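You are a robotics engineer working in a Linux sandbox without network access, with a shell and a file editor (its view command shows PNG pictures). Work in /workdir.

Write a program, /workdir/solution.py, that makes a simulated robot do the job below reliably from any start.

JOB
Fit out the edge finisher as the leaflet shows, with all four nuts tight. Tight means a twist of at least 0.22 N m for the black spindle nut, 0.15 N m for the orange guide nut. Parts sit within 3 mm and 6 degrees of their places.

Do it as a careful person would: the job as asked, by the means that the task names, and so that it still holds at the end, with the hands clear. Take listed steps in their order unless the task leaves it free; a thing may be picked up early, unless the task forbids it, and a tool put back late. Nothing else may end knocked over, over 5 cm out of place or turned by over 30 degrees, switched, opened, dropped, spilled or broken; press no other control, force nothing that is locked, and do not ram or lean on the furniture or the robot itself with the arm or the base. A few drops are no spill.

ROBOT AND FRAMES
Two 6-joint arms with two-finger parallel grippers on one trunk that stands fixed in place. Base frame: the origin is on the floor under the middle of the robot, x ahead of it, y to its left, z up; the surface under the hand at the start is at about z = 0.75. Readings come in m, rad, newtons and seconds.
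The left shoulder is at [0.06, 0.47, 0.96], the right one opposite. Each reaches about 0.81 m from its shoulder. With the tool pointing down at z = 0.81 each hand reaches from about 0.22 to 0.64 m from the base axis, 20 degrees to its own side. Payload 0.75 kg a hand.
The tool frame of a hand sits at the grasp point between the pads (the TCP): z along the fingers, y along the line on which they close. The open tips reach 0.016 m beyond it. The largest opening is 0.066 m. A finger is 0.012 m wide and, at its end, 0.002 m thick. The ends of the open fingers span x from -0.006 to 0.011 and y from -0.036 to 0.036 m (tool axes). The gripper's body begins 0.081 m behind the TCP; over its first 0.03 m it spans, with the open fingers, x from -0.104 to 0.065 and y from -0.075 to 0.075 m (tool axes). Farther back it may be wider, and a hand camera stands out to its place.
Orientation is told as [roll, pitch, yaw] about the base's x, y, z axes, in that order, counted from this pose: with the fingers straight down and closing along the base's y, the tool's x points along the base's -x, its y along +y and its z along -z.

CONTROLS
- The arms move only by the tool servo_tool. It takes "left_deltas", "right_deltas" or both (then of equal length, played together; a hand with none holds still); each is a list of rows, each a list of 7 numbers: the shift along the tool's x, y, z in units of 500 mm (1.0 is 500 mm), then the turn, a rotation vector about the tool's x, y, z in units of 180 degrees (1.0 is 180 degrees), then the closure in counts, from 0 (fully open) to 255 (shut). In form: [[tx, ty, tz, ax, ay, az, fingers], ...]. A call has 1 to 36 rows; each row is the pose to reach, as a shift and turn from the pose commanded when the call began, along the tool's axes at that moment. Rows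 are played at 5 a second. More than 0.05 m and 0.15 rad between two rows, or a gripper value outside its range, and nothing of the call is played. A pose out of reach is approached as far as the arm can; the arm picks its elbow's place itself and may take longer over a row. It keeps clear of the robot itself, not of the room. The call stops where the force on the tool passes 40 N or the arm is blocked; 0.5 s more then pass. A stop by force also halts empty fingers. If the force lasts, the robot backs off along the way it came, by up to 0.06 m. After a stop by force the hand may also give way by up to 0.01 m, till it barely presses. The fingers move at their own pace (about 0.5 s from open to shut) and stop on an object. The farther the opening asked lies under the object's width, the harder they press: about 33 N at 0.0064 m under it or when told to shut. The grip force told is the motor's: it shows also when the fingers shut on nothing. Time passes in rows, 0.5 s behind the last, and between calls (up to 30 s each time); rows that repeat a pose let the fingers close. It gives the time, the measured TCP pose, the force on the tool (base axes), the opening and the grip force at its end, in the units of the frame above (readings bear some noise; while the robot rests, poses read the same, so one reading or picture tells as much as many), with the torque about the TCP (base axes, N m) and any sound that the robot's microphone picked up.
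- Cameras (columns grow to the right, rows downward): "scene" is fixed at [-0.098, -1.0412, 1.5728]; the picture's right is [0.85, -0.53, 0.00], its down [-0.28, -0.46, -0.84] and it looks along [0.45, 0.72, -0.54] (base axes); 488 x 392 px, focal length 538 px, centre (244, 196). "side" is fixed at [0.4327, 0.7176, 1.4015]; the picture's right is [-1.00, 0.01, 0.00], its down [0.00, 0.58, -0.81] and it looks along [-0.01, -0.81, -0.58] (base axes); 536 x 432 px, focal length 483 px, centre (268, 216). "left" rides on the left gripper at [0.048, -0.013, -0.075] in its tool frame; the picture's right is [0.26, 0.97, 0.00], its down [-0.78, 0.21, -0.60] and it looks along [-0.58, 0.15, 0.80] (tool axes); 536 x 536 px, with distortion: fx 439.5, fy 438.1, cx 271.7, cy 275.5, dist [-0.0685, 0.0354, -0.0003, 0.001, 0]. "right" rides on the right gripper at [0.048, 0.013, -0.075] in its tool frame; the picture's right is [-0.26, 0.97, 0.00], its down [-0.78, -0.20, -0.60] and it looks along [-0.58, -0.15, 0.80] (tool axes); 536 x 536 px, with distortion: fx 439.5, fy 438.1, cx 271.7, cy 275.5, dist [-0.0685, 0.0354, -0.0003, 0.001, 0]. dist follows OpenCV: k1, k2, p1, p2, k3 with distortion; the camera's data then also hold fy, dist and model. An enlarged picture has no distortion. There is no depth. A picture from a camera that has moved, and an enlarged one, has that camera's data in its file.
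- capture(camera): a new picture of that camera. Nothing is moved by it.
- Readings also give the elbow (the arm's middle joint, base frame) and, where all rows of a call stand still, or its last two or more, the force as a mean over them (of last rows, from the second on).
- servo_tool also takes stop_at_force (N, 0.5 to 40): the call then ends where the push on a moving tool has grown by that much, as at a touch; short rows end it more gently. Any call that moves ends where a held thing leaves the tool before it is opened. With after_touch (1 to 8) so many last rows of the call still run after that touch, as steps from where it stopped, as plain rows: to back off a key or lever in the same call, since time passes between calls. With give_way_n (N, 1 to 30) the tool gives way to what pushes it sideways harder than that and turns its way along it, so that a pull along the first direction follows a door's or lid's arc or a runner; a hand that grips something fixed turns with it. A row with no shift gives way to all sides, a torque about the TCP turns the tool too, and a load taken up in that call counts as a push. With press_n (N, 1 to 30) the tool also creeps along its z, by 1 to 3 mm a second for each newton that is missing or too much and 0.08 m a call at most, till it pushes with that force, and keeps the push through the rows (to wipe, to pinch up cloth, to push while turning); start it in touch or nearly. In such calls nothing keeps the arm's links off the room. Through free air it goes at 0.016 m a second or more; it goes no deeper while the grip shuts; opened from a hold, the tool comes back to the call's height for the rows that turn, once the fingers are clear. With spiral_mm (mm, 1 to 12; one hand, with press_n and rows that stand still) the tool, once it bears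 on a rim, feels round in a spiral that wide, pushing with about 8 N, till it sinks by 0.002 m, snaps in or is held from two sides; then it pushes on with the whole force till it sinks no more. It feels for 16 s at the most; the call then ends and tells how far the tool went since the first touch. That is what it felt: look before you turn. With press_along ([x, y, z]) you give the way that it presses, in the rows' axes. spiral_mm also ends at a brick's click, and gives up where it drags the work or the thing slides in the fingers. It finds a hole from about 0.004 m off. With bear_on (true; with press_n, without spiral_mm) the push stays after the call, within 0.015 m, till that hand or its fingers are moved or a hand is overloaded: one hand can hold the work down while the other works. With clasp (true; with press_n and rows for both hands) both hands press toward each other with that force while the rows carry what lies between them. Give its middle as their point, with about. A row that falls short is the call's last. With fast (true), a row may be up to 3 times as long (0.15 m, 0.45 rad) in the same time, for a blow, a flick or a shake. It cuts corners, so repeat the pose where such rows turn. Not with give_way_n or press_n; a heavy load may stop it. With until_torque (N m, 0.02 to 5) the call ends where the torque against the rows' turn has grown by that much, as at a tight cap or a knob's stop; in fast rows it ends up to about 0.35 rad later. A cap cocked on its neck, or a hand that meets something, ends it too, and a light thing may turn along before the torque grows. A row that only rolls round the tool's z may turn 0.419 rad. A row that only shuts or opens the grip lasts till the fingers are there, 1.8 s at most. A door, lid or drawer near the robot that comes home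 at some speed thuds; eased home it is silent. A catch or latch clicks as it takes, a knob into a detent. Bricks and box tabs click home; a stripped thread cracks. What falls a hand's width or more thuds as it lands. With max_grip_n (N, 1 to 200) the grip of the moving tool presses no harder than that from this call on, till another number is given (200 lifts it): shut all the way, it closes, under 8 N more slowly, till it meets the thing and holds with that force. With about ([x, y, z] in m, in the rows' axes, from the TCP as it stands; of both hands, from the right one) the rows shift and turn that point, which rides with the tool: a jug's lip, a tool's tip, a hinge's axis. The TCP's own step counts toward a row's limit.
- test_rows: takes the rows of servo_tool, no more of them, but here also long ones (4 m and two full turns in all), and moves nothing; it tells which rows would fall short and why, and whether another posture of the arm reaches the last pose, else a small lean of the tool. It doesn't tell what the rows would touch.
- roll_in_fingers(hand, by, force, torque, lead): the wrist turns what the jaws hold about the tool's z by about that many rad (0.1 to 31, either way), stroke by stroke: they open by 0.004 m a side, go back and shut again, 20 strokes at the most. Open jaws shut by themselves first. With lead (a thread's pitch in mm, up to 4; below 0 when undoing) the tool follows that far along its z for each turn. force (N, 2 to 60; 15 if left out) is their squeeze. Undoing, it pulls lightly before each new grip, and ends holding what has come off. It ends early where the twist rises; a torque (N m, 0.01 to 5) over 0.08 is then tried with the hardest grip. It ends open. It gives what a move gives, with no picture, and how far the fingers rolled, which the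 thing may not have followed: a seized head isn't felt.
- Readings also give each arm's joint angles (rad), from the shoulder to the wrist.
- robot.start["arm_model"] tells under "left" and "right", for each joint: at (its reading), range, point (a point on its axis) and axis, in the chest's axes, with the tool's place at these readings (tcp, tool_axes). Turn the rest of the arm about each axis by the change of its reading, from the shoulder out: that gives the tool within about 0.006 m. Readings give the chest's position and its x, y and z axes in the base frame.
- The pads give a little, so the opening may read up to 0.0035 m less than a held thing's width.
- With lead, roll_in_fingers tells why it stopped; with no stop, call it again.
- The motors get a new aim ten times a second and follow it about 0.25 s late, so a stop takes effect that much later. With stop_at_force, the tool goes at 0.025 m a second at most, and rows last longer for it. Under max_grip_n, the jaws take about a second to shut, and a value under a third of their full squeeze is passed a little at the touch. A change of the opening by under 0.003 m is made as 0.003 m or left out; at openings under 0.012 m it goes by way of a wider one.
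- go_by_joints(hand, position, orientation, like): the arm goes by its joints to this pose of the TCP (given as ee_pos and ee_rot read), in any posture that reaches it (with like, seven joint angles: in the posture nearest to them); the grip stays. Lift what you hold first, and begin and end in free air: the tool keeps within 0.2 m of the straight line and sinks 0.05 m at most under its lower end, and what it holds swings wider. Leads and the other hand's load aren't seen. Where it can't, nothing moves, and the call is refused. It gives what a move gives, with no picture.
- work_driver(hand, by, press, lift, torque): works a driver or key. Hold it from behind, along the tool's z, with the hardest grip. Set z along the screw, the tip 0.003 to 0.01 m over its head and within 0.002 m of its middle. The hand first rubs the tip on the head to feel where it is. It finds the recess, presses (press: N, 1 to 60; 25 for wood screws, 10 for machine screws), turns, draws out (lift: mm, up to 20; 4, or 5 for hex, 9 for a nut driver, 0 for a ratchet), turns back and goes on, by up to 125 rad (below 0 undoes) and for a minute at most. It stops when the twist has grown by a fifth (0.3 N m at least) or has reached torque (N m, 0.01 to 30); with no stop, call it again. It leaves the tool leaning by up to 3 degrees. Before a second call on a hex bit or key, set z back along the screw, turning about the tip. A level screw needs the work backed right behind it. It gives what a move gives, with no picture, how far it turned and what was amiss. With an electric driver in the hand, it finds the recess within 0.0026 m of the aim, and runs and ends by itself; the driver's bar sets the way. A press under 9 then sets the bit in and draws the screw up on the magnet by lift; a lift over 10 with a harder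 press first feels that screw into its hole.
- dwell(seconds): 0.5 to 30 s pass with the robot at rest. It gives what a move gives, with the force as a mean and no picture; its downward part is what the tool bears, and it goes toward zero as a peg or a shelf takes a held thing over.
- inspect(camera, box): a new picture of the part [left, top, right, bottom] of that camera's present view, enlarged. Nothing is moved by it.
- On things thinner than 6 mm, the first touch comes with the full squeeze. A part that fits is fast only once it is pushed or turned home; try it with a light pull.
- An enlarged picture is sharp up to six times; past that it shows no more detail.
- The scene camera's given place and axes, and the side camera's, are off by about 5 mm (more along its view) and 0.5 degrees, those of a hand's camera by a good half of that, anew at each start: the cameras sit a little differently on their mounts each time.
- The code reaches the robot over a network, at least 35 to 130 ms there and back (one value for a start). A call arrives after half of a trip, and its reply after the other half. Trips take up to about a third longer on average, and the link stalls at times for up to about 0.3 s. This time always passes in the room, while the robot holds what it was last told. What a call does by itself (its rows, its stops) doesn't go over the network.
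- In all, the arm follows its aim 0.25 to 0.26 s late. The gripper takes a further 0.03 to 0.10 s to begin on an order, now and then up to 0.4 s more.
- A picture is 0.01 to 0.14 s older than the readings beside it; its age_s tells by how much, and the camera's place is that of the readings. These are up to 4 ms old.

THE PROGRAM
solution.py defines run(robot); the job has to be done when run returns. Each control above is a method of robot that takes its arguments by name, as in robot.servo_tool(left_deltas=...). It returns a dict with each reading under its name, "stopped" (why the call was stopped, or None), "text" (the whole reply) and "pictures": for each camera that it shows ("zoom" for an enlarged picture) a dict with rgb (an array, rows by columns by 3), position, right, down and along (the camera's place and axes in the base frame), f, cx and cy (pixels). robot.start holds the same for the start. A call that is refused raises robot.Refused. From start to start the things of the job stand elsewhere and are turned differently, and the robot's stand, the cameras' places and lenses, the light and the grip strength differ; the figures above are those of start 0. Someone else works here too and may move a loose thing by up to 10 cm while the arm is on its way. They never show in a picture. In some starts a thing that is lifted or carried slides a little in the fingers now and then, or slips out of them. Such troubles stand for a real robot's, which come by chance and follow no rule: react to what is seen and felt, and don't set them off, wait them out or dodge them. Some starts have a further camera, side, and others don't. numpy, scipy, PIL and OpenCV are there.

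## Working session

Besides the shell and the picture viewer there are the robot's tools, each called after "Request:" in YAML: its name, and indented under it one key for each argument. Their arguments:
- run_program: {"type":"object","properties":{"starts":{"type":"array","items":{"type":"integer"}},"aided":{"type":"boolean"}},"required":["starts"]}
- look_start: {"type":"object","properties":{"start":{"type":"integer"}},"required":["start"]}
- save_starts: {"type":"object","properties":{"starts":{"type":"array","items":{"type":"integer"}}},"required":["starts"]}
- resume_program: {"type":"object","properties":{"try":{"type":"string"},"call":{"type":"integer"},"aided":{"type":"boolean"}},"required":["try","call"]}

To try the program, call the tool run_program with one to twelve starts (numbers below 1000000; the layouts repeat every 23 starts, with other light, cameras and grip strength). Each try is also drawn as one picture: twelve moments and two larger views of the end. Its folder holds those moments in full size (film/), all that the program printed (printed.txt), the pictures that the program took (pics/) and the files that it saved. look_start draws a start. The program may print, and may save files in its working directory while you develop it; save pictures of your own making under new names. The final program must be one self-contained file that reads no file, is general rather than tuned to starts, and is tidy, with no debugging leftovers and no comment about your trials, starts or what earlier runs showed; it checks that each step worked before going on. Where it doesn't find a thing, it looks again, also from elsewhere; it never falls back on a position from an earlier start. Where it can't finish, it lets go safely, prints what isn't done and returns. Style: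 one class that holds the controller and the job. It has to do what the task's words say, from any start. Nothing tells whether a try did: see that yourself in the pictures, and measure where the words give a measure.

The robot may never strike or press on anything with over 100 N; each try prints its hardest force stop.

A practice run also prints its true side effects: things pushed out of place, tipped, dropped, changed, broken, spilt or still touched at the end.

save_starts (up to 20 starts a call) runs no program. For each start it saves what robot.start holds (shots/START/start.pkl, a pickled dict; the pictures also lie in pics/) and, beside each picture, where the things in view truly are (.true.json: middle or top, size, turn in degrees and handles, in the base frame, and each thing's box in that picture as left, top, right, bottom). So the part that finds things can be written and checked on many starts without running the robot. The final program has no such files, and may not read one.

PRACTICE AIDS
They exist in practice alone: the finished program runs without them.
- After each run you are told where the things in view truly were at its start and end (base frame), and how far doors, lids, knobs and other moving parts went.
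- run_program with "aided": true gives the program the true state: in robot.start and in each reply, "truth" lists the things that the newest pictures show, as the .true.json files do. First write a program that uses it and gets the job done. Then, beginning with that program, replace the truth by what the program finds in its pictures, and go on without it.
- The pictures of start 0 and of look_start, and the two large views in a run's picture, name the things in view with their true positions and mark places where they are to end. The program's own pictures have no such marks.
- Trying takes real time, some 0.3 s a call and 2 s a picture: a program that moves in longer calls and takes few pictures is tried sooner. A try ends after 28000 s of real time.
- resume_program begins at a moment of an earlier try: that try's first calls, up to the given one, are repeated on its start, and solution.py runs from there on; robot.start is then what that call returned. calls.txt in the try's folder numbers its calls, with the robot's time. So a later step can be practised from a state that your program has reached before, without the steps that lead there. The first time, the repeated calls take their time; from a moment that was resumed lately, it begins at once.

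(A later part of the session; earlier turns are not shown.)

```bash
cd /workdir && sed -n 79,163p runs/037_start4/o.txt | cut -c1-170; sed -n 164,200p runs/037_start4/o.txt | cut -c1-190
```

```text
#780    !! stopped in row 3 (left hand): the torque grew by the amount asked; the commanded pose is now the measured one None
#780       tighten Tz 0.14 T [0.04, 0.05, -0.14] F [-2.0, 2.0, 0.0] yaw -2.01 w 32.5
#788    gauge d [ 0.  -0.3 -0.1] [-0.2 -0.2  0. ] share 0.77 at [12.  49.8 59.9] tilt [0.  0.2] w 46.5 ([0.457, 0.06, 0.87], -67.0, 0)
#790       pull_tight Tz -0.24 T [0.06, 0.0, 0.24] F [11.0, -12.0, -0.0] yaw 1.61 w 32.8
#791       pull_tight Tz -0.10 T [0.06, 0.25, 0.1] F [11.0, -10.0, 6.0] yaw 1.58 w 32.8
#792       pull_tight Tz -0.17 T [-0.3, -0.08, 0.16] F [4.0, -2.0, 0.0] yaw 1.55 w 32.8
#793       pull_tight Tz -0.02 T [0.07, 0.27, 0.02] F [6.0, -6.0, 7.0] yaw 1.51 w 32.8
#794       pull_tight Tz -0.29 T [-0.12, -0.28, 0.29] F [-8.0, 9.0, 1.0] yaw 1.49 w 32.9
#795       pull_tight Tz -0.08 T [-0.22, -0.1, 0.07] F [-1.0, 2.0, 5.0] yaw 1.45 w 32.9
#796       pull_tight Tz -0.06 T [0.15, 0.27, 0.06] F [10.0, -8.0, 8.0] yaw 1.43 w 32.9
#797       pull_tight Tz -0.30 T [-0.12, -0.11, 0.3] F [-6.0, 8.0, 0.0] yaw 1.41 w 32.9
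#798       pull_tight Tz -0.29 T [-0.03, 0.03, 0.29] F [0.0, 1.0, 0.0] yaw 1.38 w 33.0
#799       pull_tight Tz -0.10 T [0.16, 0.2, 0.1] F [3.0, -1.0, 4.0] yaw 1.33 w 33.0
#800       pull_tight Tz -0.27 T [-0.09, -0.18, 0.27] F [-9.0, 11.0, 0.0] yaw 1.31 w 33.0
#801       pull_tight Tz -0.26 T [0.09, 0.07, 0.26] F [12.0, -11.0, -2.0] yaw 1.29 w 33.0
#802       pull_tight Tz -0.29 T [0.18, 0.11, 0.29] F [13.0, -12.0, 0.0] yaw 1.25 w 33.0
#803       pull_tight Tz -0.22 T [-0.18, -0.22, 0.22] F [-8.0, 9.0, 0.0] yaw 1.23 w 33.0
#804       pull_tight Tz -0.07 T [0.14, 0.18, 0.07] F [5.0, -3.0, 6.0] yaw 1.18 w 33.0
#805       pull_tight Tz -0.06 T [0.05, 0.16, 0.06] F [10.0, -8.0, 12.0] yaw 1.16 w 33.0
#806       pull_tight Tz -0.18 T [-0.21, -0.2, 0.18] F [-5.0, 10.0, -0.0] yaw 1.13 w 32.9
#807       pull_tight Tz -0.21 T [0.0, 0.02, 0.21] F [-2.0, 3.0, 0.0] yaw 1.10 w 32.9
#808       pull_tight Tz -0.09 T [0.11, 0.17, 0.09] F [8.0, -5.0, 11.0] yaw 1.07 w 32.8
#809       pull_tight Tz -0.20 T [-0.22, -0.16, 0.2] F [-5.0, 8.0, 1.0] yaw 1.04 w 32.8
#810       pull_tight Tz -0.08 T [0.02, 0.12, 0.08] F [4.0, -1.0, 6.0] yaw 1.01 w 32.5
#811       pull_tight Tz -0.16 T [0.03, -0.02, 0.16] F [-0.0, 4.0, 2.0] yaw 0.98 w 32.2
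#812       pull_tight Tz -0.22 T [-0.14, -0.2, 0.22] F [-7.0, 12.0, -0.0] yaw 0.96 w 32.2
#813       pull_tight Tz -0.12 T [0.31, 0.19, 0.13] F [12.0, -10.0, 1.0] yaw 0.92 w 32.2
#814       pull_tight Tz -0.15 T [-0.24, -0.3, 0.15] F [-10.0, 13.0, -0.0] yaw 0.89 w 32.2
#815       pull_tight Tz -0.22 T [0.06, -0.17, 0.22] F [5.0, -5.0, -3.0] yaw 0.86 w 32.1
#816       pull_tight Tz -0.34 T [0.2, 0.03, 0.35] F [10.0, -8.0, -1.0] yaw 0.84 w 32.2
#817       pull_tight Tz -0.35 T [0.22, 0.03, 0.36] F [7.0, -7.0, -6.0] yaw 0.82 w 32.2
#818       pull_tight Tz -0.40 T [0.28, 0.11, 0.41] F [10.0, -8.0, -2.0] yaw 0.78 w 32.2
#819       pull_tight Tz -0.36 T [0.24, 0.13, 0.37] F [11.0, -9.0, -2.0] yaw 0.75 w 32.5
#820       pull_tight Tz -0.32 T [-0.04, -0.13, 0.32] F [0.0, 3.0, -13.0] yaw 0.72 w 32.8
#821       pull_tight Tz -0.37 T [0.17, 0.15, 0.37] F [12.0, -10.0, -5.0] yaw 0.69 w 32.8
#822       pull_tight Tz -0.40 T [0.14, 0.13, 0.4] F [16.0, -14.0, -2.0] yaw 0.67 w 32.8
#823       pull_tight Tz -0.28 T [-0.16, -0.11, 0.28] F [-6.0, 11.0, 0.0] yaw 0.63 w 32.9
#824       pull_tight Tz -0.20 T [0.08, 0.17, 0.2] F [12.0, -10.0, 5.0] yaw 0.60 w 32.9
#825       pull_tight Tz -0.25 T [0.02, 0.1, 0.25] F [14.0, -9.0, 0.0] yaw 0.57 w 32.8
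#826       pull_tight Tz -0.36 T [0.26, 0.05, 0.37] F [7.0, -2.0, -3.0] yaw 0.55 w 32.6
#827    follow off pull_tight [6.  2.2 1.2] q2 0.78
#827       pull_tight Tz -0.30 T [0.05, -0.1, 0.3] F [-1.0, 4.0, -4.0] yaw 0.51 w 32.4
#828    follow off pull_tight [7.  2.1 0.7] q2 0.78
#828       pull_tight Tz -0.26 T [0.11, 0.0, 0.27] F [10.0, -7.0, 2.0] yaw 0.49 w 32.2
#829    follow off pull_tight [7.2 2.1 1. ] q2 0.77
#829       pull_tight Tz -0.29 T [-0.23, -0.33, 0.29] F [0.0, 4.0, -2.0] yaw 0.46 w 32.1
#830    follow off pull_tight [7.6 2.4 1.1] q2 0.78
#830       pull_tight Tz -0.32 T [0.11, -0.08, 0.33] F [18.0, -15.0, -1.0] yaw 0.43 w 32.0
#831    follow off pull_tight [8.1 1.9 1.1] q2 0.78
#831       pull_tight Tz -0.41 T [0.2, -0.07, 0.42] F [20.0, -17.0, 0.0] yaw 0.40 w 31.9
#832    follow off pull_tight [8.3 2.  1.1] q2 0.78
#832       pull_tight Tz -0.41 T [-0.03, -0.35, 0.42] F [8.0, -6.0, -3.0] yaw 0.38 w 31.9
#833    follow off pull_tight [9.  2.1 1. ] q2 0.76
#833       pull_tight Tz -0.43 T [-0.31, -0.22, 0.42] F [2.0, 2.0, -0.0] yaw 0.35 w 31.9
#834    !! force left [25.1, -21.9, -2.3]
#834    follow off pull_tight [9.3 2.  1.2] q2 0.77
#834       pull_tight Tz -0.49 T [0.2, 0.03, 0.5] F [25.0, -22.0, -2.0] yaw 0.32 w 31.9
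#835    follow off pull_tight [9.7 2.2 1.4] q2 0.78
#835       pull_tight Tz -0.43 T [0.11, -0.09, 0.44] F [15.0, -12.0, -1.0] yaw 0.29 w 31.5
#836    follow off pull_tight [10.8  1.6  1.2] q2 0.76
#836       pull_tight Tz -0.23 T [0.03, 0.04, 0.23] F [15.0, -11.0, 4.0] yaw 0.24 w 30.6
#837    !! force left [29.3, -23.6, -4.3]
#837    follow off pull_tight [10.9  1.6  1.6] q2 0.77
#837       pull_tight Tz -0.33 T [0.21, 0.04, 0.34] F [29.0, -24.0, -4.0] yaw 0.22 w 30.4
#838    follow off pull_tight [11.3  1.4  1.2] q2 0.77
#838       pull_tight Tz -0.40 T [-0.16, -0.16, 0.4] F [11.0, -5.0, -0.0] yaw 0.20 w 30.0
#839    follow off pull_tight [11.8  0.9  1.5] q2 0.74
#839       pull_tight Tz -0.31 T [-0.15, -0.37, 0.31] F [4.0, 2.0, 0.0] yaw 0.16 w 29.6
#840    !! force left [23.2, -17.6, -6.9]
#840    follow off pull_tight [11.9  0.7  1.8] q2 0.74
#840       pull_tight Tz -0.45 T [-0.06, -0.17, 0.45] F [23.0, -18.0, -7.0] yaw 0.14 w 29.3
#841    !! force left [22.6, -18.5, -8.6]
#841    follow off pull_tight [12.2  0.6  1.8] q2 0.74
#841       pull_tight Tz -0.54 T [0.13, -0.1, 0.55] F [23.0, -18.0, -9.0] yaw 0.11 w 29.1
#842    !! stopped in row 2 (left hand): the force on the tool passed its limit at 40 N (the readings are from after the stop); the commanded pose is now the measured one
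#842       pull_tight Tz -0.06 T [0.22, 0.04, 0.07] F [-1.0, 1.0, 0.0] yaw 0.09 w 28.7
#843    !! stopped in row 2 (left hand): the force on the tool passed its limit at 40 N (the readings are from after the stop); the commanded pose is now the measured one
#843       pull_tight Tz -0.07 T [0.21, 0.01, 0.08] F [-1.0, -1.0, 0.0] yaw 0.06 w 28.6
#844    !! stopped in row 2 (left hand): the force on the tool passed its limit at 40 N (the readings are from after the stop); the commanded pose is now the measured one
#844       pull_tight Tz -0.02 T [0.16, -0.01, 0.03] F [-2.0, 1.0, 0.0] yaw 0.02 w 27.9
#845    !! force left [27.0, -20.8, 2.9]
#845    follow off pull_tight [14.3 -0.7  1.5] q2 0.75
#845       pull_tight Tz -0.49 T [-0.01, -0.05, 0.49] F [27.0, -21.0, 3.0] yaw -0.01 w 27.3
#847    follow off move [-3.3  3.3 -7.2] q2 0.89
SAVED mid11.pkl at call 847
#847 PLAN black nut long spindle right lean 0.20 z 5.7 from [-110. -281.] yaw 0.70 w 52 c 0.5 to [ 12. -50.  90.] yaw 0.87 c 0.5 
#853    locate d [-0.1  0.5  0.1] [-0.   0.1 -0. ] share 0.80 at [-109.9 -280.3  -51.9] tilt [0.  0.1] w 52.9 ([0.336, -0.271, 0.758], 46.0, 0)
#861    check_hold d [-0.2 -0.4  1.1] [ 0.7  0.7 -0.1] share 0.83 at [-109.4 -281.1  -26.4] tilt [1.2 0.1] w 32.8 ([0.337, -0.271, 0.783], 46.0, 1)
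#868    check_hold d [-0.1  0.4 -0.1] [0.1 0.1 0. ] share 0.84 at [ 11.6 -50.1 101.7] tilt [0.1 0.2] w 32.8 ([0.457, -0.04, 0.911], 56.0, 0)
#869    sight [0. 0. 0.] [0. 0. 0.]
#882    sink left 0.7 in 10 F [-1.0, 1.0, 16.0] [ 12.5 -49.1  87.7]
#883       start_thread Tz -0.06 T [0.2, -0.18, 0.1] F [-9.0, -10.0, -2.0] yaw -0.41 w 32.2
#883    let go at [ 12.9 -49.4  87.8] tilt [-0.4 -0.3] F [-9.0, -10.0, -2.0]
#885 STROKES right lean 0.2 [ 2.12 -0.48]
#886    follow off move [-0.2 -0.6 -7.3] q2 0.51
#895    gauge d [ 0.1  0.2 -1.6] [-0.1 -0.1 -0. ] share 0.78 at [ 12.1 -49.8  88.4] tilt [-0.2  0. ] w 46.3 ([0.457, -0.04, 0.899], -14.0, 0)
#897       tighten Tz -0.05 T [0.13, -0.11, 0.08] F [-9.0, -12.0, -0.0] yaw -0.47 w 32.5
#902    gauge d [ 0.1  0.6 -0.4] [-0.1  0.1  0. ] share 0.77 at [ 11.8 -49.6  88. ] tilt [0.  0.1] w 46.5 ([0.457, -0.04, 0.898], -162.0, 0)
#904       tighten Tz -0.07 T [-0.08, 0.13, 0.05] F [-2.0, -2.0, 0.0] yaw -0.47 w 32.5
#908    gauge d [-0.2  0.6 -0.2] [-0.1  0.   0. ] share 0.75 at [ 11.6 -49.8  87.4] tilt [-0.1  0.1] w 46.5 ([0.457, -0.04, 0.897], 48.0, 0)
#910       tighten Tz -0.08 T [-0.07, 0.17, 0.06] F [-0.0, -1.0, 3.0] yaw -0.47 w 32.5
#914    gauge d [-0.1  0.2 -0.1] [-0.2  0.1  0. ] share 0.74 at [ 12.  -50.   86.7] tilt [-0.1  0.2] w 46.5 ([0.457, -0.04, 0.897], -102.0, 0)
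#916       tighten Tz -0.03 T [0.22, -0.06, 0.07] F [-7.0, -10.0, 0.0] yaw -0.47 w 32.5
#921    gauge d [-0.   0.2 -0.2] [-0.2  0.  -0. ] share 0.75 at [ 12.  -49.9  85.9] tilt [-0.1  0.1] w 46.5 ([0.457, -0.04, 0.896], 109.0, 0)
#923       tighten Tz -0.06 T [-0.16, 0.24, 0.02] F [5.0, 5.0, 4.0] yaw -0.47 w 32.5
#927    gauge d [0.1 0.3 0.1] [-0.1 -0.   0. ] share 0.73 at [ 12.  -49.8  85.5] tilt [-0.1  0.1] w 46.5 ([0.457, -0.04, 0.895], -42.0, 0)
#929       tighten Tz -0.07 T [0.28, -0.12, 0.12] F [-9.0, -12.0, -0.0] yaw -0.47 w 32.5
#932    gauge d [ 0.1  0.4 -0. ] [-0.1  0.  -0.1] share 0.70 at [ 12.  -49.7  84.8] tilt [-0.1  0.1] w 46.5 ([0.457, -0.04, 0.895], 168.0, 0)
#934       tighten Tz -0.03 T [0.19, -0.13, 0.07] F [-9.0, -13.0, 0.0] yaw -0.47 w 32.5
#937    gauge d [ 0.1  0.6 -0. ] [-0.1 -0.  -0. ] share 0.73 at [ 11.8 -49.5  84.1] tilt [-0.1 -0. ] w 46.5 ([0.457, -0.04, 0.894], 18.0, 0)
#939       tighten Tz -0.03 T [0.15, -0.13, 0.06] F [-9.0, -11.0, -0.0] yaw -0.47 w 32.5
#949    gauge d [ 0.3  0.5 -0.1] [-0.1  0.  -0. ] share 0.73 at [ 12.  -49.5  83.5] tilt [-0.1  0.1] w 46.5 ([0.457, -0.04, 0.894], -132.0, 0)
#951    !! stopped in row 4 (right hand): the torque grew by the amount asked; the commanded pose is now the measured one None
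#951       tighten Tz 0.07 T [0.07, -0.1, -0.1] F [-9.0, -8.0, -4.0] yaw 1.95 w 32.5
#956    gauge d [0.  0.2 0. ] [-0.1  0.  -0. ] share 0.74 at [ 12.1 -49.9  83.5] tilt [-0.1  0.1] w 46.5 ([0.457, -0.04, 0.894], -143.0, 0)
#958       tighten Tz -0.04 T [0.19, -0.16, 0.08] F [-8.0, -9.0, 0.0] yaw -0.46 w 32.5
#962    gauge d [ 0.   0.5 -0. ] [-0.1 -0.1 -0. ] share 0.75 at [ 11.8 -49.6  82.8] tilt [-0.1  0. ] w 46.5 ([0.457, -0.04, 0.893], 78.0, 0)
#964       tighten Tz -0.08 T [0.05, 0.13, 0.08] F [-3.0, -3.0, 0.0] yaw -0.47 w 32.5
#967    gauge d [-0.1  0.2  0.2] [-0.1  0.1  0. ] share 0.71 at [ 12.  -49.9  82.4] tilt [-0.   0.1] w 46.5 ([0.457, -0.04, 0.892], -72.0, 0)
#969       tighten Tz -0.05 T [0.12, -0.19, 0.08] F [-11.0, -14.0, -0.0] yaw -0.47 w 32.5
#972    gauge d [-0.1 -0.   0.2] [-0.1  0.  -0. ] share 0.74 at [ 12.2 -50.1  81.9] tilt [-0.   0.1] w 46.5 ([0.457, -0.04, 0.892], 138.0, 0)
#974       tighten Tz -0.11 T [0.07, 0.01, 0.12] F [-9.0, -12.0, 0.0] yaw -0.47 w 32.5
```

```bash
cd /workdir && sed -n 2679,2830p runs/037_start4/o.txt | cut -c1-190; cat runs/037_start4/printed.txt | tail -20; ls runs/037_start4 | grep -v "^m_\|^o_"
```

```text
#3801 PLAN guide studs right lean 0.00 z 3.5 from [-189. -139.] yaw 1.60 w 42 c 0.1 to [-60.   0.   0.] yaw 1.57 c 2.8 
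#3805    locate d [ 1.3  0.1 -0.1] [ 0.   0.2 -0.1] share 0.89 at [-189.  -138.2  -52.1] tilt [-0.   0.2] w 41.9 ([0.256, -0.13, 0.756], 92.0, 0)
#3814    check_hold d [ 0.1  0.  -0. ] [-0.3  0.1 -0. ] share 0.88 at [-190.1 -137.9  -28.7] tilt [-0.1  0.4] w 23.0 ([0.255, -0.129, 0.779], 91.0, 0)
#3818    check_hold d [0.3 0.1 0.2] [ 0.   0.1 -0.1] share 0.86 at [-60.2   0.6  35.7] tilt [0.4 0.1] w 23.0 ([0.385, 0.009, 0.844], 90.0, 1)
#3819    sight [0. 0. 0.] [0. 0. 0.]
#3834    sink left -0.2 in 10 F [9.0, 19.0, 0.0] [-60.5   0.6  18.4]
#3838    sink left -0.5 in 3 F [-4.0, -5.0, 3.0] [-60.4   0.8   0.5]
#3838    let go at [-60.4   0.8   0.5] tilt [-0.3 -1.3] F [-4.0, -5.0, 3.0]
#3843    gauge d [ 0.8  0.4 -0.1] [-0.6  0.3  0.3] share 0.86 at [-60.2   0.8  -0.1] tilt [-0.6  0.3] w 35.0 ([0.385, 0.009, 0.808], 90.0, 0)
SAVED mid13.pkl at call 3843
#3843 PLAN orange nut left stud left lean 0.00 z 5.0 from [-90. 218.] yaw -0.70 w 43 c 0.0 to [-60.  95.  22.] yaw -0.87 c 0.0 
#3849    locate d [-0.4 -0.4  0.4] [ 0.  -0.1  0. ] share 0.82 at [-91.  217.6 -51.6] tilt [-0.1  0. ] w 43.2 ([0.355, 0.227, 0.758], -11.0, 0)
#3856    check_hold d [-0.3  0.2  1. ] [-0.2  0.1 -0. ] share 0.76 at [-89.6 216.9 -25.3] tilt [0.  0.2] w 23.8 ([0.356, 0.226, 0.784], -11.0, 0)
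#3860    check_hold d [ 0.5 -0.5 -0.3] [ 0.  -0.5 -0. ] share 0.78 at [-60.3  94.5  34.9] tilt [-0.3  0.2] w 23.8 ([0.385, 0.104, 0.845], -21.0, 0)
#3861    sight [-0.33  0.01 -0.23] [-0.    0.    0.03]
#3871    sink left -0.2 in 6 F [3.0, -2.0, 9.0] [-60.3  95.2  18.1]
#3872       start_thread Tz -0.02 T [0.42, 0.09, 0.04] F [5.0, -4.0, 1.0] yaw 3.13 w 23.8
#3872    let go at [-58.5  96.9  17.9] tilt [-0.1 -0. ] F [5.0, -4.0, 1.0]
#3874 STROKES left lean 0.0 [ 1.55 -3.25]
#3886    gauge d [-0.2 -0.5 -3.6] [-0.2  0.1  0.1] share 0.83 at [-60.3  94.8  18. ] tilt [0.2 0. ] w 36.8 ([0.385, 0.105, 0.828], -152.0, 0)
#3889       tighten Tz -0.04 T [0.27, 0.1, 0.05] F [2.0, -2.0, 2.0] yaw 3.04 w 23.7
#3897    gauge d [-0.2 -0.5 -1.4] [-0.2 -0.  -0. ] share 0.82 at [-60.3  94.8  17.3] tilt [0.1 0.1] w 36.7 ([0.385, 0.105, 0.827], -52.0, 0)
#3900       tighten Tz 0.00 T [-0.06, -0.13, 0.0] F [2.0, -2.0, -7.0] yaw 3.04 w 23.8
#3905    gauge d [-0.2 -0.4 -0.5] [-0.2  0.  -0. ] share 0.83 at [-60.3  94.9  16.5] tilt [0.2 0.1] w 36.8 ([0.385, 0.105, 0.826], 39.0, 0)
#3908       tighten Tz -0.04 T [0.15, -0.05, 0.05] F [2.0, -2.0, 1.0] yaw 3.04 w 23.8
#3913    gauge d [-0.1 -0.4 -0.1] [-0.1  0.  -0. ] share 0.82 at [-60.2  94.9  15.9] tilt [0.1 0.1] w 36.8 ([0.385, 0.105, 0.825], 129.0, 0)
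#3916       tighten Tz -0.03 T [0.24, 0.14, 0.03] F [4.0, -6.0, -1.0] yaw 3.04 w 23.8
#3921    gauge d [-0.2 -0.4  0. ] [-0.2  0.1  0. ] share 0.83 at [-60.2  94.9  15.2] tilt [0.3 0. ] w 36.8 ([0.385, 0.105, 0.825], -141.0, 0)
#3924       tighten Tz -0.06 T [-0.14, -0.03, 0.06] F [3.0, -0.0, 0.0] yaw 3.05 w 23.8
#3929    gauge d [-0.3 -0.5 -0.3] [-0.3 -0.  -0. ] share 0.81 at [-60.3  94.9  14.1] tilt [0.2 0.2] w 36.8 ([0.385, 0.105, 0.824], -50.0, 0)
#3932       tighten Tz -0.05 T [0.24, 0.17, 0.05] F [3.0, -4.0, 1.0] yaw 3.04 w 23.7
#3936    gauge d [-0.1 -0.5  0.1] [-0.2  0.   0. ] share 0.84 at [-60.3  94.8  13.6] tilt [0.1 0.1] w 36.7 ([0.385, 0.105, 0.823], 40.0, 0)
#3939       tighten Tz -0.09 T [0.16, 0.08, 0.09] F [3.0, -4.0, -3.0] yaw 3.05 w 23.8
#3943    gauge d [-0.1 -0.4  0.1] [-0.2  0.  -0. ] share 0.82 at [-60.2  94.8  12.9] tilt [0.2 0.1] w 36.8 ([0.385, 0.105, 0.822], 130.0, 0)
#3946    !! stopped in row 13 (left hand): the torque grew by the amount asked; the commanded pose is now the measured one None
#3946       tighten Tz -0.07 T [-0.04, -0.08, 0.07] F [-2.0, 1.0, 2.0] yaw -3.10 w 18.5
#3953    gauge d [-0.2 -0.6  0.1] [-0.2  0.  -0. ] share 0.83 at [-60.4  94.8  12.3] tilt [0.1 0.1] w 37.3 ([0.385, 0.105, 0.822], -31.0, 0)
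#3955       pull_tight Tz 0.12 T [0.18, 0.15, -0.12] F [10.0, -10.0, 0.0] yaw 1.56 w 24.1
#3956       pull_tight Tz -0.10 T [-0.04, -0.07, 0.1] F [8.0, -8.0, -2.0] yaw 1.54 w 24.1
#3957       pull_tight Tz -0.10 T [0.05, 0.2, 0.1] F [12.0, -13.0, 0.0] yaw 1.51 w 24.1
#3958       pull_tight Tz -0.13 T [-0.13, -0.15, 0.13] F [-3.0, 6.0, 0.0] yaw 1.48 w 24.1
#3959       pull_tight Tz -0.16 T [0.04, 0.04, 0.16] F [4.0, -2.0, 4.0] yaw 1.45 w 23.9
#3960       pull_tight Tz -0.04 T [0.13, 0.07, 0.04] F [7.0, -5.0, 6.0] yaw 1.41 w 23.8
#3961       pull_tight Tz -0.08 T [0.06, 0.15, 0.08] F [8.0, -5.0, 6.0] yaw 1.39 w 23.7
#3962       pull_tight Tz -0.09 T [-0.2, -0.2, 0.09] F [2.0, 0.0, 2.0] yaw 1.36 w 23.7
#3963       pull_tight Tz -0.07 T [-0.14, -0.16, 0.07] F [-4.0, 5.0, -0.0] yaw 1.33 w 23.7
#3964       pull_tight Tz -0.18 T [0.17, 0.09, 0.18] F [8.0, -7.0, 0.0] yaw 1.31 w 23.7
#3965       pull_tight Tz -0.15 T [0.23, 0.03, 0.16] F [10.0, -8.0, -3.0] yaw 1.28 w 23.7
#3966       pull_tight Tz -0.27 T [-0.11, -0.03, 0.27] F [3.0, -0.0, -1.0] yaw 1.25 w 23.7
#3967       pull_tight Tz -0.23 T [-0.19, -0.12, 0.23] F [-2.0, 6.0, -0.0] yaw 1.22 w 23.7
#3968       pull_tight Tz -0.26 T [0.11, 0.03, 0.26] F [1.0, 3.0, 1.0] yaw 1.19 w 23.7
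#3969       pull_tight Tz -0.27 T [-0.17, -0.19, 0.27] F [1.0, 3.0, -0.0] yaw 1.16 w 23.7
#3970       pull_tight Tz -0.28 T [0.09, 0.06, 0.28] F [7.0, -4.0, -1.0] yaw 1.13 w 23.7
#3971       pull_tight Tz -0.26 T [0.11, -0.06, 0.26] F [7.0, -5.0, -4.0] yaw 1.10 w 23.7
#3972       pull_tight Tz -0.18 T [0.04, -0.12, 0.18] F [3.0, -1.0, -3.0] yaw 1.07 w 23.8
#3973       pull_tight Tz -0.23 T [-0.13, -0.18, 0.23] F [-3.0, 8.0, -1.0] yaw 1.04 w 23.9
#3974       pull_tight Tz -0.16 T [0.06, -0.11, 0.16] F [-2.0, 6.0, 1.0] yaw 1.01 w 24.1
#3975       pull_tight Tz -0.17 T [0.13, 0.09, 0.17] F [-1.0, 4.0, 3.0] yaw 0.98 w 24.1
#3976       pull_tight Tz -0.20 T [0.13, 0.21, 0.2] F [4.0, -0.0, 8.0] yaw 0.95 w 24.1
#3977       pull_tight Tz -0.19 T [-0.15, -0.04, 0.19] F [-1.0, 3.0, 2.0] yaw 0.92 w 24.1
#3978       pull_tight Tz -0.18 T [0.1, 0.15, 0.18] F [4.0, -2.0, 5.0] yaw 0.89 w 24.1
#3979       pull_tight Tz -0.19 T [0.09, 0.16, 0.19] F [4.0, -2.0, 6.0] yaw 0.85 w 24.1
#3980       pull_tight Tz -0.22 T [0.05, 0.06, 0.22] F [2.0, 2.0, 2.0] yaw 0.83 w 24.1
#3981       pull_tight Tz -0.01 T [-0.08, -0.11, 0.01] F [-5.0, 8.0, 2.0] yaw 0.79 w 23.9
#3982       pull_tight Tz -0.09 T [0.14, 0.04, 0.09] F [6.0, -4.0, 1.0] yaw 0.76 w 23.8
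#3983       pull_tight Tz -0.09 T [0.17, 0.14, 0.09] F [7.0, -6.0, 2.0] yaw 0.72 w 23.7
#3984       pull_tight Tz -0.16 T [0.07, -0.03, 0.16] F [5.0, -4.0, -0.0] yaw 0.70 w 23.7
#3985       pull_tight Tz -0.22 T [-0.01, 0.05, 0.22] F [3.0, -2.0, 0.0] yaw 0.68 w 23.7
#3986       pull_tight Tz -0.18 T [0.16, -0.03, 0.19] F [6.0, -4.0, -0.0] yaw 0.65 w 23.5
#3987       pull_tight Tz -0.29 T [-0.13, -0.12, 0.29] F [-2.0, 5.0, 0.0] yaw 0.62 w 23.5
#3988       pull_tight Tz -0.26 T [0.08, 0.08, 0.26] F [6.0, -3.0, 5.0] yaw 0.59 w 23.5
#3989       pull_tight Tz -0.29 T [-0.02, -0.2, 0.29] F [4.0, -3.0, 1.0] yaw 0.56 w 23.7
#3990       pull_tight Tz -0.31 T [-0.04, 0.12, 0.31] F [8.0, -7.0, 1.0] yaw 0.54 w 23.7
#3991       pull_tight Tz -0.31 T [0.1, 0.04, 0.31] F [6.0, -5.0, 0.0] yaw 0.50 w 23.7
#3992       pull_tight Tz -0.29 T [0.07, 0.16, 0.29] F [6.0, -2.0, 4.0] yaw 0.48 w 23.7
#3993       pull_tight Tz -0.29 T [0.05, 0.15, 0.29] F [6.0, -3.0, 5.0] yaw 0.44 w 23.8
#3994       pull_tight Tz -0.34 T [-0.07, 0.13, 0.34] F [10.0, -6.0, 2.0] yaw 0.42 w 23.9
#3995       pull_tight Tz -0.26 T [0.17, 0.04, 0.27] F [9.0, -4.0, 3.0] yaw 0.38 w 23.9
#3996       pull_tight Tz -0.32 T [-0.02, -0.04, 0.32] F [6.0, -2.0, 0.0] yaw 0.36 w 24.1
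#3997       pull_tight Tz -0.30 T [0.13, 0.09, 0.3] F [9.0, -5.0, 0.0] yaw 0.32 w 23.8
#3998       pull_tight Tz -0.28 T [-0.01, -0.15, 0.28] F [6.0, -1.0, -0.0] yaw 0.29 w 23.7
#3999       pull_tight Tz -0.27 T [0.04, -0.04, 0.27] F [10.0, -6.0, 0.0] yaw 0.27 w 23.5
#4000    follow off pull_tight [6.3 0.8 0.2] q2 1.45
#4000       pull_tight Tz -0.32 T [0.06, 0.09, 0.32] F [12.0, -9.0, -0.0] yaw 0.24 w 23.4
#4001    follow off pull_tight [6.3 0.6 0.5] q2 1.44
#4001       pull_tight Tz -0.31 T [0.19, -0.08, 0.32] F [10.0, -6.0, -1.0] yaw 0.21 w 23.3
#4002    follow off pull_tight [6.6 0.5 0.4] q2 1.44
#4002       pull_tight Tz -0.33 T [0.05, -0.04, 0.33] F [12.0, -8.0, -1.0] yaw 0.18 w 23.1
#4003    follow off pull_tight [6.8 0.4 0.5] q2 1.44
#4003       pull_tight Tz -0.35 T [-0.04, -0.04, 0.35] F [10.0, -6.0, 0.0] yaw 0.16 w 23.1
SAVED mid14.pkl at call 4005
#4005 PLAN orange nut right stud right lean 0.00 z 5.0 from [-136.  -82.] yaw 0.70 w 39 c 0.2 to [-60. -95.  22.] yaw 0.87 c 0.0 
#4007    follow off move [-11.5   4.3  -3.8] q2 2.14
#4011    locate d [-0.2  0.1  0.3] [-0.1 -0.1 -0.1] share 0.81 at [-136.1  -81.9  -51.7] tilt [-0.1  0. ] w 38.0 ([0.309, -0.072, 0.758], 13.0, 0)
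#4019    check_hold d [-0.5 -0.6  1.2] [-1.2  0.1 -0.1] share 0.83 at [-135.6  -83.7  -25.6] tilt [-0.7  1.4] w 23.9 ([0.31, -0.074, 0.784], 13.0, 1)
#4024    check_hold d [ 0.2 -0.  -0.2] [-0.1 -0.  -0. ] share 0.78 at [-60.2 -94.3  33.3] tilt [-0.5 -0.2] w 23.8 ([0.385, -0.085, 0.843], 24.0, 0)
#4025    sight [0.11 0.47 0.05] [ 0.01  0.   -0.01]
#4031    sink left -0.5 in 4 F [-9.0, -10.0, 5.0] [-59.9 -94.5  18.1]
#4032       start_thread Tz -0.05 T [0.0, 0.01, 0.05] F [-2.0, -4.0, -7.0] yaw -1.40 w 23.9
#4032    let go at [-59.8 -95.3  18. ] tilt [-0.3 -0.1] F [-2.0, -4.0, -7.0]
#4034 STROKES right lean 0.0 [ 3.26 -1.54]
#4049    gauge d [-0.   0.5 -3.3] [ 0.  0. -0.] share 0.76 at [-60.2 -94.7  18.3] tilt [0. 0.] w 36.9 ([0.385, -0.085, 0.828], -106.0, 0)
#4052       tighten Tz -0.03 T [0.16, 0.04, 0.03] F [5.0, 3.0, 0.0] yaw -1.53 w 23.8
#4056    gauge d [-0.1  0.4 -1.6] [ 0.  0. -0.] share 0.76 at [-60.2 -94.8  17.2] tilt [0. 0.] w 36.8 ([0.385, -0.085, 0.827], -13.0, 0)
#4059       tighten Tz -0.05 T [-0.22, 0.13, 0.06] F [8.0, 9.0, 0.0] yaw -1.52 w 23.8
#4066    gauge d [-0.3  0.3 -0.5] [ 0.1  0.  -0. ] share 0.77 at [-60.2 -95.   16.6] tilt [ 0.1 -0. ] w 36.8 ([0.385, -0.085, 0.826], 77.0, 0)
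#4069       tighten Tz -0.06 T [-0.16, 0.1, 0.07] F [7.0, 6.0, -0.0] yaw -1.52 w 23.8
#4076    gauge d [-0.3  0.3 -0.3] [ 0.1  0.  -0. ] share 0.76 at [-60.2 -95.   15.8] tilt [ 0.1 -0. ] w 36.8 ([0.385, -0.085, 0.825], 167.0, 0)
#4079       tighten Tz -0.03 T [-0.03, 0.07, 0.03] F [8.0, 9.0, -4.0] yaw -1.53 w 23.8
#4083    gauge d [-0.1  0.4 -0. ] [ 0.  -0.1 -0. ] share 0.77 at [-60.2 -94.9  15.1] tilt [-0.  -0.1] w 36.8 ([0.385, -0.085, 0.825], -103.0, 0)
#4086       tighten Tz 0.00 T [-0.08, 0.17, 0.0] F [8.0, 10.0, -0.0] yaw -1.53 w 23.8
#4091    gauge d [-0.1  0.4 -0.1] [-0.  0. -0.] share 0.75 at [-60.2 -94.8  14.2] tilt [-0.  0.] w 36.8 ([0.385, -0.085, 0.824], -13.0, 0)
#4094       tighten Tz -0.03 T [-0.06, 0.13, 0.03] F [5.0, 5.0, -0.0] yaw -1.53 w 23.8
#4099    gauge d [-0.   0.6  0.2] [-0.1 -0.  -0.1] share 0.73 at [-60.3 -94.7  13.7] tilt [-0.1  0. ] w 36.8 ([0.385, -0.085, 0.823], 77.0, 0)
#4102       tighten Tz -0.00 T [0.11, -0.11, 0.0] F [4.0, 4.0, -1.0] yaw -1.53 w 23.8
#4109    gauge d [-0.1  0.7 -0. ] [-0.  -0.  -0.1] share 0.77 at [-60.4 -94.7  12.8] tilt [-0.  0.] w 36.8 ([0.385, -0.085, 0.822], 167.0, 0)
#4112       tighten Tz -0.02 T [0.01, -0.01, 0.02] F [4.0, 6.0, 0.0] yaw -1.52 w 23.9
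#4117    gauge d [-0.1  0.5  0.5] [-0.1  0.  -0.1] share 0.77 at [-60.2 -94.8  12.5] tilt [-0.   0.1] w 36.9 ([0.385, -0.085, 0.822], 13.0, 0)
#4120       tighten Tz -0.08 T [-0.16, 0.05, 0.09] F [8.0, 9.0, -3.0] yaw -1.52 w 24.1
#4124    gauge d [-0.   0.5  0.4] [-0.  -0.  -0.1] share 0.75 at [-60.2 -94.7  12.4] tilt [-0.  0.] w 37.1 ([0.385, -0.085, 0.822], 11.0, 0)
#4127       tighten Tz -0.06 T [-0.07, 0.14, 0.06] F [7.0, 8.0, 0.0] yaw -1.53 w 24.1
#4132    gauge d [0.  0.6 0.3] [-0.1  0.1 -0.1] share 0.76 at [-60.3 -94.6  12.3] tilt [-0.   0.1] w 37.1 ([0.385, -0.085, 0.822], 10.0, 0)
#4135       tighten Tz -0.05 T [-0.09, 0.18, 0.05] F [6.0, 8.0, -2.0] yaw -1.52 w 24.2
#4147    gauge d [0.1 0.5 0.5] [-0.1 -0.  -0.1] share 0.75 at [-60.1 -94.6  12.5] tilt [-0.1  0. ] w 37.2 ([0.385, -0.085, 0.822], 8.0, 0)
#4149       pull_tight Tz 0.01 T [0.0, -0.15, -0.01] F [-6.0, -6.0, 2.0] yaw -3.01 w 24.1
#4150       pull_tight Tz -0.13 T [0.12, -0.09, 0.13] F [-5.0, -6.0, 1.0] yaw -3.03 w 24.1
#4151       pull_tight Tz -0.13 T [0.06, -0.05, 0.13] F [-3.0, -5.0, 3.0] yaw -3.06 w 24.1
#4152       pull_tight Tz -0.09 T [0.1, 0.02, 0.09] F [-2.0, -4.0, 3.0] yaw -3.09 w 23.9
#4153       pull_tight Tz -0.09 T [0.05, -0.15, 0.09] F [-4.0, -6.0, 1.0] yaw -3.12 w 23.8
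#4154       pull_tight Tz -0.08 T [0.0, -0.14, 0.08] F [-1.0, -4.0, 5.0] yaw 3.13 w 23.7
#4155       pull_tight Tz -0.07 T [-0.07, -0.08, 0.07] F [1.0, 1.0, 8.0] yaw 3.10 w 23.7
#4156       pull_tight Tz -0.16 T [0.01, -0.1, 0.16] F [-1.0, -4.0, 4.0] yaw 3.08 w 23.7
#4157       pull_tight Tz -0.09 T [-0.22, 0.15, 0.1] F [2.0, 1.0, 11.0] yaw 3.04 w 23.7
#4158       pull_tight Tz -0.17 T [-0.19, 0.16, 0.18] F [4.0, 1.0, 10.0] yaw 3.01 w 23.7
#4159       pull_tight Tz -0.27 T [-0.02, -0.04, 0.27] F [-1.0, -4.0, 3.0] yaw 2.98 w 23.7
#4160       pull_tight Tz -0.30 T [0.26, -0.15, 0.29] F [-7.0, -9.0, 0.0] yaw 2.96 w 23.7
#4161       pull_tight Tz -0.24 T [0.0, 0.13, 0.24] F [5.0, 4.0, -5.0] yaw 2.93 w 23.7
#4162       pull_tight Tz -0.24 T [-0.2, 0.12, 0.25] F [7.0, 8.0, -1.0] yaw 2.90 w 23.7
#4163       pull_tight Tz -0.19 T [-0.21, 0.14, 0.2] F [7.0, 6.0, -1.0] yaw 2.86 w 23.8
#4164       pull_tight Tz -0.17 T [-0.17, 0.17, 0.18] F [5.0, 5.0, 0.0] yaw 2.84 w 23.9
#4165       pull_tight Tz -0.23 T [-0.16, 0.08, 0.24] F [1.0, -0.0, 1.0] yaw 2.81 w 24.1
#4166       pull_tight Tz -0.15 T [0.06, 0.0, 0.15] F [-5.0, -8.0, 2.0] yaw 2.77 w 24.1
#4167       pull_tight Tz -0.18 T [0.17, -0.16, 0.17] F [-7.0, -8.0, -0.0] yaw 2.74 w 24.1
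#4168       pull_tight Tz -0.06 T [-0.17, 0.08, 0.07] F [5.0, 5.0, 9.0] yaw 2.71 w 24.1
#4169       pull_tight Tz -0.11 T [-0.21, 0.05, 0.12] F [5.0, 6.0, 3.0] yaw 2.69 w 24.1
#4170       pull_tight Tz -0.15 T [0.2, -0.18, 0.14] F [-6.0, -7.0, 1.0] yaw 2.65 w 24.1
#4171       pull_tight Tz -0.09 T [0.17, -0.09, 0.08] F [-7.0, -8.0, 0.0] yaw 2.62 w 24.1
#4172       pull_tight Tz -0.06 T [-0.15, 0.21, 0.07] F [1.0, 3.0, 4.0] yaw 2.58 w 23.9
#4173       pull_tight Tz -0.07 T [0.11, -0.1, 0.07] F [-2.0, -4.0, 1.0] yaw 2.56 w 23.8
#4174       pull_tight Tz -0.07 T [-0.19, 0.09, 0.08] F [2.0, 2.0, 4.0] yaw 2.53 w 23.7
#4175       pull_tight Tz -0.15 T [-0.05, 0.05, 0.15] F [-4.0, -5.0, 1.0] yaw 2.50 w 23.7
#4176       pull_tight Tz -0.14 T [0.09, 0.01, 0.14] F [-6.0, -7.0, 0.0] yaw 2.47 w 23.7
calls.txt
film
film.png
log.pkl
mid10.pkl
mid11.pkl
mid12.pkl
mid13.pkl
mid14.pkl
mid8.pkl
mid9.pkl
o.txt
pics
printed.txt
solution.py
state.pkl
```

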